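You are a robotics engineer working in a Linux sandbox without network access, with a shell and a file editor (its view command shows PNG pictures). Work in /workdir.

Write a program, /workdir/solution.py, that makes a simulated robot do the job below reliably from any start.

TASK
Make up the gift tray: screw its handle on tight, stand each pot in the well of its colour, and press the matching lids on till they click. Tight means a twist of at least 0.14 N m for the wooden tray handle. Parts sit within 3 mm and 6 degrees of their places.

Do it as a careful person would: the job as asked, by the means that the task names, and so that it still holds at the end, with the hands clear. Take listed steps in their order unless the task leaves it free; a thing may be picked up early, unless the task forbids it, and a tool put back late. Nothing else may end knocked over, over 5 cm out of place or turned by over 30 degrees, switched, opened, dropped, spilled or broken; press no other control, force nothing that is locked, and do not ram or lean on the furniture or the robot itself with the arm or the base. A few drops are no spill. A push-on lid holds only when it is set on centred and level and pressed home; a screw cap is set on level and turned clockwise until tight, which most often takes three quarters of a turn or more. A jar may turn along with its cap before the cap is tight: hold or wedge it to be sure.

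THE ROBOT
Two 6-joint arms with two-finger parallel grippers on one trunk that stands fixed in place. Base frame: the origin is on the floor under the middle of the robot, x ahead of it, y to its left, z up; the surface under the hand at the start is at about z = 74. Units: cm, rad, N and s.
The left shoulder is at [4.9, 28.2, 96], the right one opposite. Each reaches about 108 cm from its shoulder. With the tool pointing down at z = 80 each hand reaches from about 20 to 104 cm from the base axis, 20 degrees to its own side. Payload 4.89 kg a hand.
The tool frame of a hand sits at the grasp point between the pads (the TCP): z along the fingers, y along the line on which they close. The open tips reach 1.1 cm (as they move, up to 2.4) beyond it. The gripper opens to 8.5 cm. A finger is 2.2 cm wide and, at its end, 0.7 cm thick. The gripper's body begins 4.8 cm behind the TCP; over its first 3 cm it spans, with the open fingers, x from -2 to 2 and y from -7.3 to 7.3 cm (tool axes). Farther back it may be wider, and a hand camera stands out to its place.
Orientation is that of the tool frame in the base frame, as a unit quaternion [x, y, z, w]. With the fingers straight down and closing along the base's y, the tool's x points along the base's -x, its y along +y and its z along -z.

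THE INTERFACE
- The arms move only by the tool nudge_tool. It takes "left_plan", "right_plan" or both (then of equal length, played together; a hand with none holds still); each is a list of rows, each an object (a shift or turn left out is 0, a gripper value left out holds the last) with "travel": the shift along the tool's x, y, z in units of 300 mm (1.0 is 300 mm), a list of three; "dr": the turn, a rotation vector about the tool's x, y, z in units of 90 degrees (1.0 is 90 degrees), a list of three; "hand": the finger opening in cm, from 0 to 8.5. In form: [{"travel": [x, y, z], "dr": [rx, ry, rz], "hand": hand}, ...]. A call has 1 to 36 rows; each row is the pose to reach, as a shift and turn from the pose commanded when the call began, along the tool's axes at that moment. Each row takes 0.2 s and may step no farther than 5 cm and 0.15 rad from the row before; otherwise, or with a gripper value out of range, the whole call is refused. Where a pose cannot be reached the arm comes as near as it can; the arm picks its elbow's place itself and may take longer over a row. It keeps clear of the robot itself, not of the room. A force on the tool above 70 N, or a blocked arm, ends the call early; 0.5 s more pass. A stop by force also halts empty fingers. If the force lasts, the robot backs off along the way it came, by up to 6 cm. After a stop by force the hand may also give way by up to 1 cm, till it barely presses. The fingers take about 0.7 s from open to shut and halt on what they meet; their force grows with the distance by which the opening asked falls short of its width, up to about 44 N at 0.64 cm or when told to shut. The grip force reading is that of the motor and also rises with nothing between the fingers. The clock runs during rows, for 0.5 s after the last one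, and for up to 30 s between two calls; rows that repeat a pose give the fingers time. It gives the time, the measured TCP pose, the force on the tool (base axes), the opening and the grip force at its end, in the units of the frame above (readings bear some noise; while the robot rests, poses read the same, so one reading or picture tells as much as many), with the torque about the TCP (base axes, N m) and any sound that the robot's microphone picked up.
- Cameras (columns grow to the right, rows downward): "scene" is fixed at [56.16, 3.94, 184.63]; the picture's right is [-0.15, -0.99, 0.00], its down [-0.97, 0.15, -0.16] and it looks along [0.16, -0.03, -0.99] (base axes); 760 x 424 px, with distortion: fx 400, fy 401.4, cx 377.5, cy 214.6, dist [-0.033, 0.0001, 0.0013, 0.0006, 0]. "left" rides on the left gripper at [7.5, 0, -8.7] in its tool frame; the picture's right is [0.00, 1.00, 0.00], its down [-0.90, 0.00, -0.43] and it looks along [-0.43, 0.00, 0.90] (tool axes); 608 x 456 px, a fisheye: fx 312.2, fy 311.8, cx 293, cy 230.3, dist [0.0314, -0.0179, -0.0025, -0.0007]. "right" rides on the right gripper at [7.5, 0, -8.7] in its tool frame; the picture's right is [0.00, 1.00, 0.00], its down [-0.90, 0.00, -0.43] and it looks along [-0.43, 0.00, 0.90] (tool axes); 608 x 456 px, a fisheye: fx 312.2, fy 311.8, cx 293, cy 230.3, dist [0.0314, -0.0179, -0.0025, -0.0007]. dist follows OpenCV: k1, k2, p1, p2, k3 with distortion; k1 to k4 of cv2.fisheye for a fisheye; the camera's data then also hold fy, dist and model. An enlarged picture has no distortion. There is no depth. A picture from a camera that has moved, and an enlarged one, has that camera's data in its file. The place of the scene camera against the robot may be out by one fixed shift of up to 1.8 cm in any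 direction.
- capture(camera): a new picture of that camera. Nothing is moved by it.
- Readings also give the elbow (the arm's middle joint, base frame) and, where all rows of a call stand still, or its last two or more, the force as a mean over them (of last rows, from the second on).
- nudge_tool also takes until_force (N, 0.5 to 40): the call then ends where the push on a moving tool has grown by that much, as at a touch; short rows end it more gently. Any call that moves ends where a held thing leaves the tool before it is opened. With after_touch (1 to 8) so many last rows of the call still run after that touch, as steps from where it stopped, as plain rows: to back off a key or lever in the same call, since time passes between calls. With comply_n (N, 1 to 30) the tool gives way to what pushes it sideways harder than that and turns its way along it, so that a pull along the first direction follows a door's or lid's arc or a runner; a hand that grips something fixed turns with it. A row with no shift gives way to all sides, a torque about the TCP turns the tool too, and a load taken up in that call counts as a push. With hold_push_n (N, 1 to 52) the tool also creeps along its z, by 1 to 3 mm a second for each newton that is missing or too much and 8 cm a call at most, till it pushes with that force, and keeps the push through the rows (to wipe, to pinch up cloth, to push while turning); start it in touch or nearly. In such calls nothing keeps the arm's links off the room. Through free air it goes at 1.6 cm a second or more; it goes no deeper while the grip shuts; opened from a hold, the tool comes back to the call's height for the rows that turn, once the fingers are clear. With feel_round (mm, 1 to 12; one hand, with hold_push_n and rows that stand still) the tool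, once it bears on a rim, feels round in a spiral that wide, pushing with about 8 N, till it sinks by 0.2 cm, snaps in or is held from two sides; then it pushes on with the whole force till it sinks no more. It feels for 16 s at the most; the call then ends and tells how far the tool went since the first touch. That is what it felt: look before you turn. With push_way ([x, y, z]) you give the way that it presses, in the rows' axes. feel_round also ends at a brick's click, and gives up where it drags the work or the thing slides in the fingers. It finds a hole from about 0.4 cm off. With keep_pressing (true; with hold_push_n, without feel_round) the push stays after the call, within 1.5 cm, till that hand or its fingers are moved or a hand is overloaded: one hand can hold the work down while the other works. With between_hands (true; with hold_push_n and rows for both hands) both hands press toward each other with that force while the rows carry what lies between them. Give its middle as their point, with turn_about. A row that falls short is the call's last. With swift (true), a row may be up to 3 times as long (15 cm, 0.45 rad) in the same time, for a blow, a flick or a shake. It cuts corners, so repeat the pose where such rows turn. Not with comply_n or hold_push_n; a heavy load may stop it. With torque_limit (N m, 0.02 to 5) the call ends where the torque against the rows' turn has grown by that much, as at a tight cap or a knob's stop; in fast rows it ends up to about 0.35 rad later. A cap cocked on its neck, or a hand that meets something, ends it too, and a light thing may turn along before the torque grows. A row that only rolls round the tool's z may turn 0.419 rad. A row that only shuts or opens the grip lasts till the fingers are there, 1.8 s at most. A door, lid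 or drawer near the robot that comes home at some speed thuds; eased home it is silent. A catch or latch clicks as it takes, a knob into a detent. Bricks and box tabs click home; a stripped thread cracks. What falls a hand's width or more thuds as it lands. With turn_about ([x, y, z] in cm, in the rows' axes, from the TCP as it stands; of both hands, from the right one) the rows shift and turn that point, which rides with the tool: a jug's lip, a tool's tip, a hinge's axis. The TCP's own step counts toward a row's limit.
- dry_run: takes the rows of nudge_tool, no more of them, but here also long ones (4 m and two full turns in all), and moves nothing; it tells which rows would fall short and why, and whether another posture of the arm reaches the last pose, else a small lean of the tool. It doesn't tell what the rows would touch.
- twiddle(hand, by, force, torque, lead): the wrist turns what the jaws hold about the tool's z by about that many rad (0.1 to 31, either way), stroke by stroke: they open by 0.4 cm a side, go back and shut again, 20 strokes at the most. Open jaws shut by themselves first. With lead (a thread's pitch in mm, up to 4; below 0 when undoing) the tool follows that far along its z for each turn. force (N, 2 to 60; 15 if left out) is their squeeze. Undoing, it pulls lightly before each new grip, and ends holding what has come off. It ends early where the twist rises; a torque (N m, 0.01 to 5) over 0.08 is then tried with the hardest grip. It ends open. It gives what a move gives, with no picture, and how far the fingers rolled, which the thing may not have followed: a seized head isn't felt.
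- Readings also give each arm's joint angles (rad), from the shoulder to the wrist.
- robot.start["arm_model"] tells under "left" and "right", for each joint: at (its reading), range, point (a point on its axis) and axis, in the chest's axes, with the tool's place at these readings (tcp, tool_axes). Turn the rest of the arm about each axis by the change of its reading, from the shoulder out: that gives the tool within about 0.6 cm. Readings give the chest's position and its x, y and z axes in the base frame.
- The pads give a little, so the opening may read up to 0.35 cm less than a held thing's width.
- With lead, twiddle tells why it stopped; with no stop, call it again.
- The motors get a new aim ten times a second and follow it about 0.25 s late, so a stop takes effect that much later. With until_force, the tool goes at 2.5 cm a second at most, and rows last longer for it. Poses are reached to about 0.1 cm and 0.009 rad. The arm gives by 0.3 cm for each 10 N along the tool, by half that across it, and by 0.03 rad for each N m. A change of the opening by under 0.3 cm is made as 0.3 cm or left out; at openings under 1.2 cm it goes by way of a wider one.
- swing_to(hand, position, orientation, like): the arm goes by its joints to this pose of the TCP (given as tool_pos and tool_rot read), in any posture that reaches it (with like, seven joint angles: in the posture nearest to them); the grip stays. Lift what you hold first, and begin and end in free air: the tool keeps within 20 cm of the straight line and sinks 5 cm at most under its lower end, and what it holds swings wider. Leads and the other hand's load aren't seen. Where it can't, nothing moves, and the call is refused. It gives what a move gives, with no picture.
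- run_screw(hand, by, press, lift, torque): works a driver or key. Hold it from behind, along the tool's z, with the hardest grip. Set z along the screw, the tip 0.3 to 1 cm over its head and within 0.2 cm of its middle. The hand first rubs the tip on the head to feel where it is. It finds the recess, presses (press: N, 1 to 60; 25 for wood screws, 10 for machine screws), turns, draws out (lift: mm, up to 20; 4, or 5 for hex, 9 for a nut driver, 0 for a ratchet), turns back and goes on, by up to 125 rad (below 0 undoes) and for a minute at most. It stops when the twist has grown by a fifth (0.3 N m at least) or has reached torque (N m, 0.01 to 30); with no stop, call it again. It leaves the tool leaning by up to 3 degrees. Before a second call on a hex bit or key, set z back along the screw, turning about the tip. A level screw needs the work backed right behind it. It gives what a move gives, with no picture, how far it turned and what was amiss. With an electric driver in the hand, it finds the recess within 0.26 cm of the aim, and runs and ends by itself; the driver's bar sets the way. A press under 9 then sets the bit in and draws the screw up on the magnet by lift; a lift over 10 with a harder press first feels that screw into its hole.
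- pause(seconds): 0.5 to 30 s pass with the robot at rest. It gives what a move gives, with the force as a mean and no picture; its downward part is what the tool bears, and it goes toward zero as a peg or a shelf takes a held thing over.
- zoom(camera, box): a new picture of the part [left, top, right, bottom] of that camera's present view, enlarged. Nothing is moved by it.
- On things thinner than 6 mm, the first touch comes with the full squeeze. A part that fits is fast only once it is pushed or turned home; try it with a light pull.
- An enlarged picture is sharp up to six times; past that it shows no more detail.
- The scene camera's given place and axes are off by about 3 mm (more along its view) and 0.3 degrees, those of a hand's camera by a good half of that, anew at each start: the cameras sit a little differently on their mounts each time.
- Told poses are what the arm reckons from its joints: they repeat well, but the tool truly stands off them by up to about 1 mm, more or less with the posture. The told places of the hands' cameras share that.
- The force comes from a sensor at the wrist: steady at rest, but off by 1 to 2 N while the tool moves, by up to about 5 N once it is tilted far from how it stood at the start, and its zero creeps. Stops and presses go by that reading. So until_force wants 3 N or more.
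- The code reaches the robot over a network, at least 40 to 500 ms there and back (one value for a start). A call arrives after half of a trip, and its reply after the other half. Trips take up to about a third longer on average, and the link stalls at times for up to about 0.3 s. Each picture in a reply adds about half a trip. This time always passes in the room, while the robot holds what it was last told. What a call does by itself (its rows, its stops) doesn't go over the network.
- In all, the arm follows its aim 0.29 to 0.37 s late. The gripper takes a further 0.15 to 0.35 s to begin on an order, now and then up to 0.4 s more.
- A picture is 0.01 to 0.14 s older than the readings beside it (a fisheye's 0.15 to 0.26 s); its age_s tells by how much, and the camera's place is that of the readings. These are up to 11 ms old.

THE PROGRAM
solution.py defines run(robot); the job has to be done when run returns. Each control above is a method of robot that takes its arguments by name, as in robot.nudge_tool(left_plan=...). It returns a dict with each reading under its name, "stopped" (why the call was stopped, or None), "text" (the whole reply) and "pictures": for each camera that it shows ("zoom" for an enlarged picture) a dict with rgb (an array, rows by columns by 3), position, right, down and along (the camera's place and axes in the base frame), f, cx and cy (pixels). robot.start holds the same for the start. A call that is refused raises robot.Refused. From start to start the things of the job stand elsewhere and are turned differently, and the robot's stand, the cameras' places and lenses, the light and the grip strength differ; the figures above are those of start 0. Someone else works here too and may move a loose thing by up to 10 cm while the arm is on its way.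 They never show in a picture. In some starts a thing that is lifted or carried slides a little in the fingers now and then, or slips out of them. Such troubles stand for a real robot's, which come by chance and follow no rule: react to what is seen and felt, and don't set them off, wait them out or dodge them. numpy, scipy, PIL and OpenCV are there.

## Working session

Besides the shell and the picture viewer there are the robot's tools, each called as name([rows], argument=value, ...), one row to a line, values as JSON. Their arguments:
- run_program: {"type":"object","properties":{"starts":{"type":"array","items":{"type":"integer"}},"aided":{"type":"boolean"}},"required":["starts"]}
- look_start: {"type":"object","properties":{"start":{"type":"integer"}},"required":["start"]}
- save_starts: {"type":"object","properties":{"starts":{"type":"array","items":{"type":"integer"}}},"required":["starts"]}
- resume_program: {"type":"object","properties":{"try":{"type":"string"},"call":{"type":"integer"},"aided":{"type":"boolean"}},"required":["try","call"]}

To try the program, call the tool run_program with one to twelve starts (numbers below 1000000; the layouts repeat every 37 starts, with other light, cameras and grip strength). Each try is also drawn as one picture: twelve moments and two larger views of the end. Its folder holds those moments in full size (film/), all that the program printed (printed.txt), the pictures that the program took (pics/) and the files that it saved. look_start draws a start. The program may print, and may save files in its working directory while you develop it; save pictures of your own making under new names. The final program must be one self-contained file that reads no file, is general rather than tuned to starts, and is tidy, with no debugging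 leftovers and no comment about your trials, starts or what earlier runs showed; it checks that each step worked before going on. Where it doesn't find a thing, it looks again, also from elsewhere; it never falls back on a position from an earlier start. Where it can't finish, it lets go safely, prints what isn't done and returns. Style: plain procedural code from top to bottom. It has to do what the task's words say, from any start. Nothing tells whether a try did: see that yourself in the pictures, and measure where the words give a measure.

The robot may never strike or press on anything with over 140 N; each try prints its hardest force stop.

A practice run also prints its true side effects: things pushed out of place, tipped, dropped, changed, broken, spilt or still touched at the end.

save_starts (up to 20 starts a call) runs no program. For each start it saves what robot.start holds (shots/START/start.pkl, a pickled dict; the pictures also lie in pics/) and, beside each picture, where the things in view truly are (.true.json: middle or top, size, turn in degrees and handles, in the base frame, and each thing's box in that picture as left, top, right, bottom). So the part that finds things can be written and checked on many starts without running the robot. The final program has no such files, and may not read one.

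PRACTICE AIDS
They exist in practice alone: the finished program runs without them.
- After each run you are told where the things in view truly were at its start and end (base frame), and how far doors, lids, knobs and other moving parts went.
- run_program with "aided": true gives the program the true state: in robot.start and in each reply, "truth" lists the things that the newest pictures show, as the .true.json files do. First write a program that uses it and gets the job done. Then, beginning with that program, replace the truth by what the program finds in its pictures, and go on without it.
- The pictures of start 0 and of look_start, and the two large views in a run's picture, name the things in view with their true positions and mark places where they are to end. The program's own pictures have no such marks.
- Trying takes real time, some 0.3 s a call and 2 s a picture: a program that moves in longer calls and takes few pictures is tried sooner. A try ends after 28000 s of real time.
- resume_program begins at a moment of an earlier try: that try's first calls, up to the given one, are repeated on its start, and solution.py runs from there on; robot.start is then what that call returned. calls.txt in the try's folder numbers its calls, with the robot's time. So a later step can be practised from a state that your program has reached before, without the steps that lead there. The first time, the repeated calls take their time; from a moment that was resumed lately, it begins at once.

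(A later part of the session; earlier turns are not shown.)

```bash
cd /workdir && cat src/5_job.py dev/debug.py dev/build.sh
```

```text
# ---------------------------------------------------------------- planning

def grasps(kind, last):
    """Tool poses in a part's own frame, each with a cost. Only some suit the last move, that to its seat."""
    tip, options = finger_reach(WIDTH[kind]), []
    if kind == 'handle':
        tilts = (-55, -45, -65) if last else (-90, -70, -110, -55, 110, 125, 135, -45, 90)
        for rank, tilt in enumerate(np.radians(tilts)):
            for bite in (0.85, 0.3):
                grasp = shift(8.55 * Z) @ DOWN @ turn(Y, tilt) @ shift((bite - tip) * Z)
                options.append((grasp, 0.1 * rank + 2 * (bite < 0.5)))
        return options
    for tilt in np.radians((0, 8, -8, 15, -15, 22, -22, 30)):
        slope = np.sin(tilt)
        if kind == 'pot':
            grasp = shift(3.3 * Z) @ DOWN @ turn(Y, tilt) @ shift((1.25 - tip) * Z)
        else:
            height = 0.17 + (1.1 - 0.9 * abs(slope)) * abs(slope)
            grasp = shift(height * Z) @ DOWN @ turn(Y, tilt) @ shift([0.9 * slope, 0, -tip])
        options.append((grasp, max(1.5 * tilt, -3 * tilt)))
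    return options


def plan_move(part, source, target, last):
    """The cheapest way to take a part from one pose to another: its cost, the hand and the grasp."""
    best, gap = (np.inf, None, None), OPENING[part[0]]
    for side, (grasp, cost) in itertools.product(SIDES, grasps(part[0], last)):
        pick_cost, spin = best_pose(side, source @ SPINS @ grasp, gap, [part])
        if cost + pick_cost < best[0]:
            cost += pick_cost + best_pose(side, target @ SPINS @ grasp, gap, [part])[0]
            if cost < best[0]:
                best = cost, side, SPINS[spin] @ grasp
    return best


def free_spots(part):
    """Poses on the bare table for a part to wait in, the roomiest and nearest to both arms first."""
    kind = part[0]
    if kind == 'handle':
        stances = turn(Z, np.radians(np.arange(0, 360, 30))) @ shift([-5, 0, 1.5]) @ turn(Y, 1.559)
    else:
        stances = np.eye(4)[None]
    grid = [(x, y, 0) for x in np.arange(4, 40, 2) for y in np.arange(-40, 41, 2)]
    poses = (shift(place(things['table']) + grid)[:, None] @ stances).reshape(-1, 4, 4)
    outline = BODY[kind][[0, len(BODY[kind]) // 2, -1], ::10].reshape(-1, 3)
    poses = poses[room_on_table(placed(poses, outline)).min(1) > 3]
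    room = clearances(shift(-4 * Z) @ poses, outline, [part])[:, 1:].min(1)
    reach = np.max([np.linalg.norm(place(poses) - arm_base(side), axis=1) for side in SIDES], 0)
    order = np.argsort(np.maximum(reach - 85, 0) / 5 - np.minimum(room, 5))
    return poses[order[room[order] > 1.2]]


def plan_relay(part):
    """A way to a spot on the table from which the part can be taken on to its seat."""
    options = []
    for spot in free_spots(part)[:150]:
        if all(apart(spot, tried) > 4 or spot[:3, 2] @ tried[:3, 2] < 0.9 for *_, tried in options):
            onward = plan_move(part, spot, seat(part), True)[0]
            cost, side, grasp = plan_move(part, things[part], spot, False) if onward < np.inf else (onward, None, None)
            options.append((cost + onward, side, grasp, spot))
            if sum(option[0] < np.inf for option in options) == 5:
                break
    return min(options, key=lambda option: option[0], default=(np.inf, None, None, None))


def fingertip(tilt):
    """The pose of a shut hand whose lowest edge rests on the origin."""
    return DOWN @ turn(Y, tilt) @ shift([1.1 * np.sign(tilt), 0, -finger_reach(0)])


# ---------------------------------------------------------------- handling

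def pick_up(side, part, grasp):
    kind = part[0]
    park(other(side))
    travel(side, things[part] @ grasp)
    set_fingers(side, OPENING[kind])
    see_part(side, look(side, whole(part)), part, 1.8)
    goal = things[part] @ grasp
    follow(side, [shift((place(tool(side))[2] - place(goal)[2]) * Z) @ goal])
    if (lower(side, goal, 0, 0.4) or 0) > 0.3:
        raise RuntimeError('the fingers met something above the %s %s' % part[::-1])
    see_part(side, look(side, whole(part)), part, 0.6)
    if apart(things[part] @ grasp, tool(side)) > 0.15:
        follow(side, [things[part] @ grasp], touch=4)
    set_fingers(side, SQUEEZE[kind])
    if not holds(side, kind):
        raise RuntimeError('the fingers missed the %s %s' % part[::-1])
    held = np.linalg.inv(tool(side)) @ things[part]
    loads[side] = part, shift(-held[1, 3] * Y) @ held
    seated.discard(part)


def target_of(part, spot):
    if spot is not None:
        return spot
    return things['pot', part[1]] @ shift((SEAT_HEIGHT['lid'] - SEAT_HEIGHT['pot']) * Z) if part[0] == 'lid' else seat(part)


def pose_to_set_down(side, target):
    part, held = loads[side]
    poses = target @ SPINS @ np.linalg.inv(held)
    cost, spin = best_pose(side, poses, OPENING[part[0]], [part])
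    if cost == np.inf:
        raise RuntimeError('there is no room to set down the %s %s' % part[::-1])
    return poses[spin]


def let_go(side):
    part, held = loads.pop(side)
    things[part] = tool(side) @ held
    set_fingers(side, OPENING[part[0]])
    if part == HANDLE:
        follow(side, [tool(side) @ shift(-4 * Z)])


def set_down(side, spot=None):
    """Sets the held part on a spot on the table, or else on its seat, and lets go once it has sunk all the way."""
    part = loads[side][0]
    kind = part[0]
    for ahead, aside in ((0, 0), (0.15, 0), (-0.15, 0), (0, 0.15), (0, -0.15), (0.3, 0), (-0.3, 0)):
        goal = pose_to_set_down(side, target_of(part, spot))
        travel(side, shift(4 * Z) @ goal if kind == 'handle' else goal @ shift([-3.5, 0, -6.5]))
        load = whole(*in_hand(side)[0])
        if spot is not None:
            picture = look(side, load)
        elif kind == 'lid':
            picture = look(side, load, whole(('pot', part[1])))
        else:
            picture = look(side, load, whole(part, seat(part))[0], placed(things['tray'], DOTS))
        see_load(side, picture)
        if spot is None and kind == 'lid':
            see_part(side, picture, ('pot', part[1]), 0.9)
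        elif spot is None:
            see_tray(side, picture)
        goal = pose_to_set_down(side, target_of(part, spot))
        goal = shift(ahead * np.cross(Z, goal[:3, 1]) + aside * goal[:3, 1]) @ goal
        travel(side, goal)
        height = lower(side, goal, 0.8, 1.8)
        if height is not None and height < (0.7 if kind == 'handle' else 0.45):
            let_go(side)
            return
    raise RuntimeError('the %s %s does not go down into its place' % part[::-1])


def check_seat(side, part):
    """Looks whether a part that was let go sits in its place."""
    target = target_of(part, None)
    travel(side, tool(side))
    picture = look(side, whole(part, target))
    pose, score = match(picture, LOOKS[part[0]], target, level(0.9) + [(Z, 0.3)])
    things[part] = shift((place(pose) - place(target)) * [1, 1, 0]) @ target
    if score < 0.28 or apart(pose, target) > (0.7 if part == HANDLE else 0.35):
        raise RuntimeError('the %s %s does not sit in its place' % part[::-1])
    seated.add(part)


def bring(part):
    """Takes a part to its seat, by way of a spot on the table where no one grasp serves both ends."""
    for _ in range(3):
        cost, side, grasp = plan_move(part, things[part], seat(part), True)
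        spot = None
        if cost > 12:
            relay = plan_relay(part)
            if relay[0] < cost:
                cost, side, grasp, spot = relay
        if cost == np.inf:
            break
        pick_up(side, part, grasp)
        set_down(side, spot)
        if spot is None:
            check_seat(side, part)
            return
        things[part] = spot
    raise RuntimeError('there is no way to bring the %s %s to its place' % part[::-1])


def screw_tight():
    """One hand holds the tray down by its rim while the other screws the handle home."""
    rim = things['tray'] @ turn(Z, np.radians(np.arange(22.5, 360, 45))) @ shift(11.3 * X) @ turn(Z, np.pi)
    over_knob = shift(9.5 * Z) @ SPINS @ DOWN
    options = []
    for side in SIDES:
        holds_ = rim[(rim[:, 1, 3] - things['tray'][1, 3]) * SIDES[side] < -3] @ fingertip(np.radians(-30))
        hold_cost, k = best_pose(other(side), shift(0.5 * Z) @ holds_, 0)
        cost, spin = best_pose(side, things['tray'] @ over_knob, OPENING['handle'], [HANDLE])
        options.append((cost + hold_cost / 4, side, holds_[k], over_knob[spin]))
    cost, side, hold, grasp = min(options, key=lambda option: option[0])
    if cost == np.inf:
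        raise RuntimeError('the handle is out of reach')
    holder = other(side)
    park(side)
    set_fingers(holder, 0)
    travel(holder, hold)
    height = lower(holder, hold, 0.8, 0.8)
    if height is None or height > 0.6:
        raise RuntimeError('the rim of the tray is not where it was')
    press(holder, 20)
    set_fingers(side, OPENING['handle'] + 0.6)
    travel(side, shift(4.5 * Z) @ things['tray'] @ grasp)
    see_tray(side, look(side, placed(things['tray'], TRAY_NEAR)))
    goal = things['tray'] @ grasp
    follow(side, [shift(4.5 * Z) @ goal])
    if lower(side, goal, 0, 0.2) is not None:
        raise RuntimeError('the fingers met something above the handle')
    stops = 0
    for _ in range(8):
        reply = act('twiddle', hand=side, by=12, force=15, torque=0.25, lead=0.8)
        stops = stops + 1 if 'torque asked' in str(reply['stopped']) else 0
        if stops == 2:
            break
    set_fingers(side, OPENING['handle'] + 0.6)
    follow(side, [shift(5 * Z) @ tool(side)])
    park(side)
    follow(holder, [shift(5 * Z) @ tool(holder)])
    if stops < 2:
        raise RuntimeError('the handle does not get tight')


def press_home(part):
    """Presses on the middle of a lid with the shut fingers, harder and harder, until it clicks."""
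    top = things[part] @ shift(PROFILE['lid'][-1, 0] * Z)
    options = []
    for side, tilt in itertools.product(SIDES, np.radians((0, 10, -10, 20, -20, 30))):
        poses = top @ SPINS @ fingertip(tilt)
        cost, spin = best_pose(side, poses, 0, [part, ('pot', part[1])])
        options.append((cost + 2 * abs(tilt) + apart(tool(side), top) / 10, side, poses[spin]))
    cost, side, goal = min(options, key=lambda option: option[0])
    if cost == np.inf:
        raise RuntimeError('the %s lid is out of reach' % part[1])
    park(other(side))
    set_fingers(side, 0)
    travel(side, goal)
    height = lower(side, goal, 0.8, 0.6)
    for force in (12, 20, 30, 40, 52):
        if state['clicks'] == 0 and height is not None and height < 0.6:
            press(side, force)
    follow(side, [shift(3 * Z) @ tool(side)])
    if state['clicks'] == 0:
        seated.discard(part)
        raise RuntimeError('the %s lid does not click' % part[1])


def fit_part(part):
    if part not in things:
        raise RuntimeError('the %s %s is not to be seen' % part[::-1])
    state['clicks'] = 0
    if part not in seated:
        bring(part)
    if part == HANDLE:
        screw_tight()
    elif part[0] == 'lid' and state['clicks'] == 0:
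        press_home(part)
    done.add(part)


def clear_hands():
    """Sets down whatever is still held, opens the fingers and takes both arms away."""
    for side in SIDES:
        if side in loads:
            part, held = loads[side]
            for spot in free_spots(part)[:200]:
                if best_pose(side, spot @ SPINS @ np.linalg.inv(held), OPENING[part[0]], [part])[0] < np.inf:
                    set_down(side, spot)
                    break
        if finger_gap(side) < OPENING['pot'] - 0.3:
            set_fingers(side, OPENING['pot'])
        park(side)


def run(robot):
    for record in (state, things, loads, seated, done):
        record.clear()
    cameras = ('scene', *SIDES)
    state.update(robot=robot, reading=robot.start, clicks=0, calibrated=set(),
                 offset={camera: ORIGIN for camera in cameras}, error={camera: np.eye(4) for camera in cameras},
                 lens={camera: posed(robot.start['pictures'][camera]) for camera in cameras})
    for side in SIDES:
        state['lens'][side]['mount'] = np.linalg.inv(tool(side)) @ state['lens'][side]['pose']
    surveyed = False
    for part in PARTS:
        for _ in range(5):
            if part in done or part[0] == 'lid' and ('pot', part[1]) not in done:
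                break
            try:
                if not surveyed:
                    clear_hands()
                    survey()
                    surveyed = True
                for side in SIDES:
                    if side not in state['calibrated']:
                        calibrate(side)
                fit_part(part)
            except (RuntimeError, robot.Refused) as trouble:
                print('Trying again:', trouble)
                surveyed = False
    clear_hands()
    undone = ['%s %s' % part[::-1] for part in PARTS if part not in done]
    print('Not done: ' + ', '.join(undone) if undone else 'The gift tray is made up.')


# ======== development logging (not part of the final program)
import pickle as _pk, time as _tm, sys as _sys, traceback as _tb
_log = open('log.txt', 'w'); _n = [0, 0]; _t0 = _tm.time()
def _say(*a):
    print(*a, file=_log); _log.flush()
def _fmt(p):
    return '%s z%s' % (np.round(place(p), 2).tolist(), np.round(p[:3, 2], 3).tolist())
_act = act
def act(control, **k):
    r = _act(control, **k); _n[0] += 1
    side = k.get('hand') or k.get('camera') or ('left' if 'left_plan' in k else 'right')
    if control in ('zoom', 'capture'):
        pic = list(r['pictures'].values())[0]; pic['n'] = _n[0]
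        return r
    who = [f.name for f in _tb.extract_stack()[-5:-1]]
    _say('  #%d' % _n[0], r['time_s'], '/'.join(who[-3:]), side, r[side + '_tool_pos'], 'F', r[side + '_contact_force'], 'gap', r[side + '_finger_gap'], r[side + '_gripper_force'],
         r.get('heard', ''), r.get('fingers rolled', ''), (r['stopped'] or '')[:110])
    return r
_match = match
def match(picture, shape, pose, *a, **k):
    t = _tm.time(); out, score = _match(picture, shape, pose, *a, **k)
    who = _sys._getframe(1).f_code.co_name
    if 'n' in picture and shape is not DOT:
        _say('  match #%d' % picture['n'], who, 'score %.2f' % score, _fmt(out), 'moved', np.round(place(out) - place(pose), 2).tolist(), '%.1fs' % (_tm.time() - t))
        im = np.ascontiguousarray((255 * (picture['rgb'][:, :, ::-1] / 255.) ** .7).astype(np.uint8))
        pts = contour(picture, shape, out)[0]
        if len(pts):
            for u in project(picture, placed(out, pts)):
                cv2.circle(im, tuple(np.round(np.clip(u, -999, 9999) * 8).astype(int).tolist()), 10, (0, 255, 255), -1, cv2.LINE_AA, 3)
        _n[1] += 1
        cv2.imwrite('m%04d_%03d_%s.jpg' % (picture['n'], _n[1], who), im)
        _pk.dump(dict(picture=dict(picture, rgb=cv2.imencode('.png', picture['rgb'])[1]), pose=pose, out=out, score=score, things=dict(things), loads=dict(loads), seated=set(seated),
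                      tools={s: tool(s) for s in SIDES}), open('m%04d_%03d_%s.pk' % (picture['n'], _n[1], who), 'wb'))
    return out, score
_read_view = read_view
def read_view(view):
    before = dict(things); _read_view(view)
    im = (255 * (np.clip(view['rgb'][:, :, ::-1], 0, 255) / 255.) ** .7).astype(np.uint8).copy()
    for n, p in things.items():
        sh = {'tray': TRAY, 'table': TABLE, 'card': CARD}.get(n) if isinstance(n, str) else LOOKS[n[0]]
        pts = contour(view, sh, p)[0][::3]
        if len(pts):
            for u in project(view, placed(p, pts)): cv2.circle(im, tuple(np.round(u * 8).astype(int).tolist()), 6, (0, 255, 255), -1, cv2.LINE_AA, 3)
        if not isinstance(n, str) and n not in seated: cv2.putText(im, n[1], tuple((project(view, place(p)) + [-15, 38]).astype(int).tolist()), 0, .6, (255, 0, 255), 2)
    cv2.imwrite('view%04d.jpg' % _n[0], im)
    _pk.dump(dict(view=dict(view, edges=None, rgb=cv2.imencode('.png', np.clip(view['rgb'] + .5, 0, 255).astype(np.uint8))[1]), before=before, things=dict(things), seated=set(seated), state={k: v for k, v in state.items() if k in ('wells', 'palette')}), open('view%04d.pk' % _n[0], 'wb'))
    _say('VIEW #%d' % _n[0], 'missing', [p for p in PARTS if p not in things], {k: [round(s, 2) for _, s in state.get(('dbg', k), [])] for k in PROFILE})
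def _wrap(name):
    f = globals()[name]
    def g(*a, **k):
        _say(name.upper(), *[x for x in a if isinstance(x, (str, tuple))], 'real %.0f' % (_tm.time() - _t0))
        try:
            return f(*a, **k)
        except Exception as e:
            if not hasattr(e, 'said'):
                e.said = 1; _say('TROUBLE #%d in' % _n[0], name, repr(e))
            raise
    globals()[name] = g
for _name in ('survey', 'calibrate', 'fit_part', 'pick_up', 'set_down', 'check_seat', 'screw_tight', 'press_home', 'clear_hands', 'plan_relay'):
    _wrap(_name)
_plan_move = plan_move
def plan_move(part, source, target, last):
    r = _plan_move(part, source, target, last)
    if _sys._getframe(1).f_code.co_name == 'bring':
        _say('  plan', part, 'cost %.1f' % r[0], r[1], None if r[2] is None else 'tilt %.0f' % np.degrees(np.arctan2(r[2][2, 0], -r[2][2, 2])))
    return r
_run = run
def run(robot):
    _run(robot)
    _say('END real %.0f' % (_tm.time() - _t0), state['reading']['time_s'], state['offset'], {k: (np.round(place(v), 3), np.round(rotation_vector(v), 4)) for k, v in state['error'].items()})
#!/bin/sh
cd /workdir; cat src/[0-9]*.py > dev/final.py
if [ "$1" = final ]; then cp dev/final.py solution.py; else cat dev/final.py dev/debug.py > solution.py; fi
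python3 -m py_compile solution.py && wc -l dev/final.py
```

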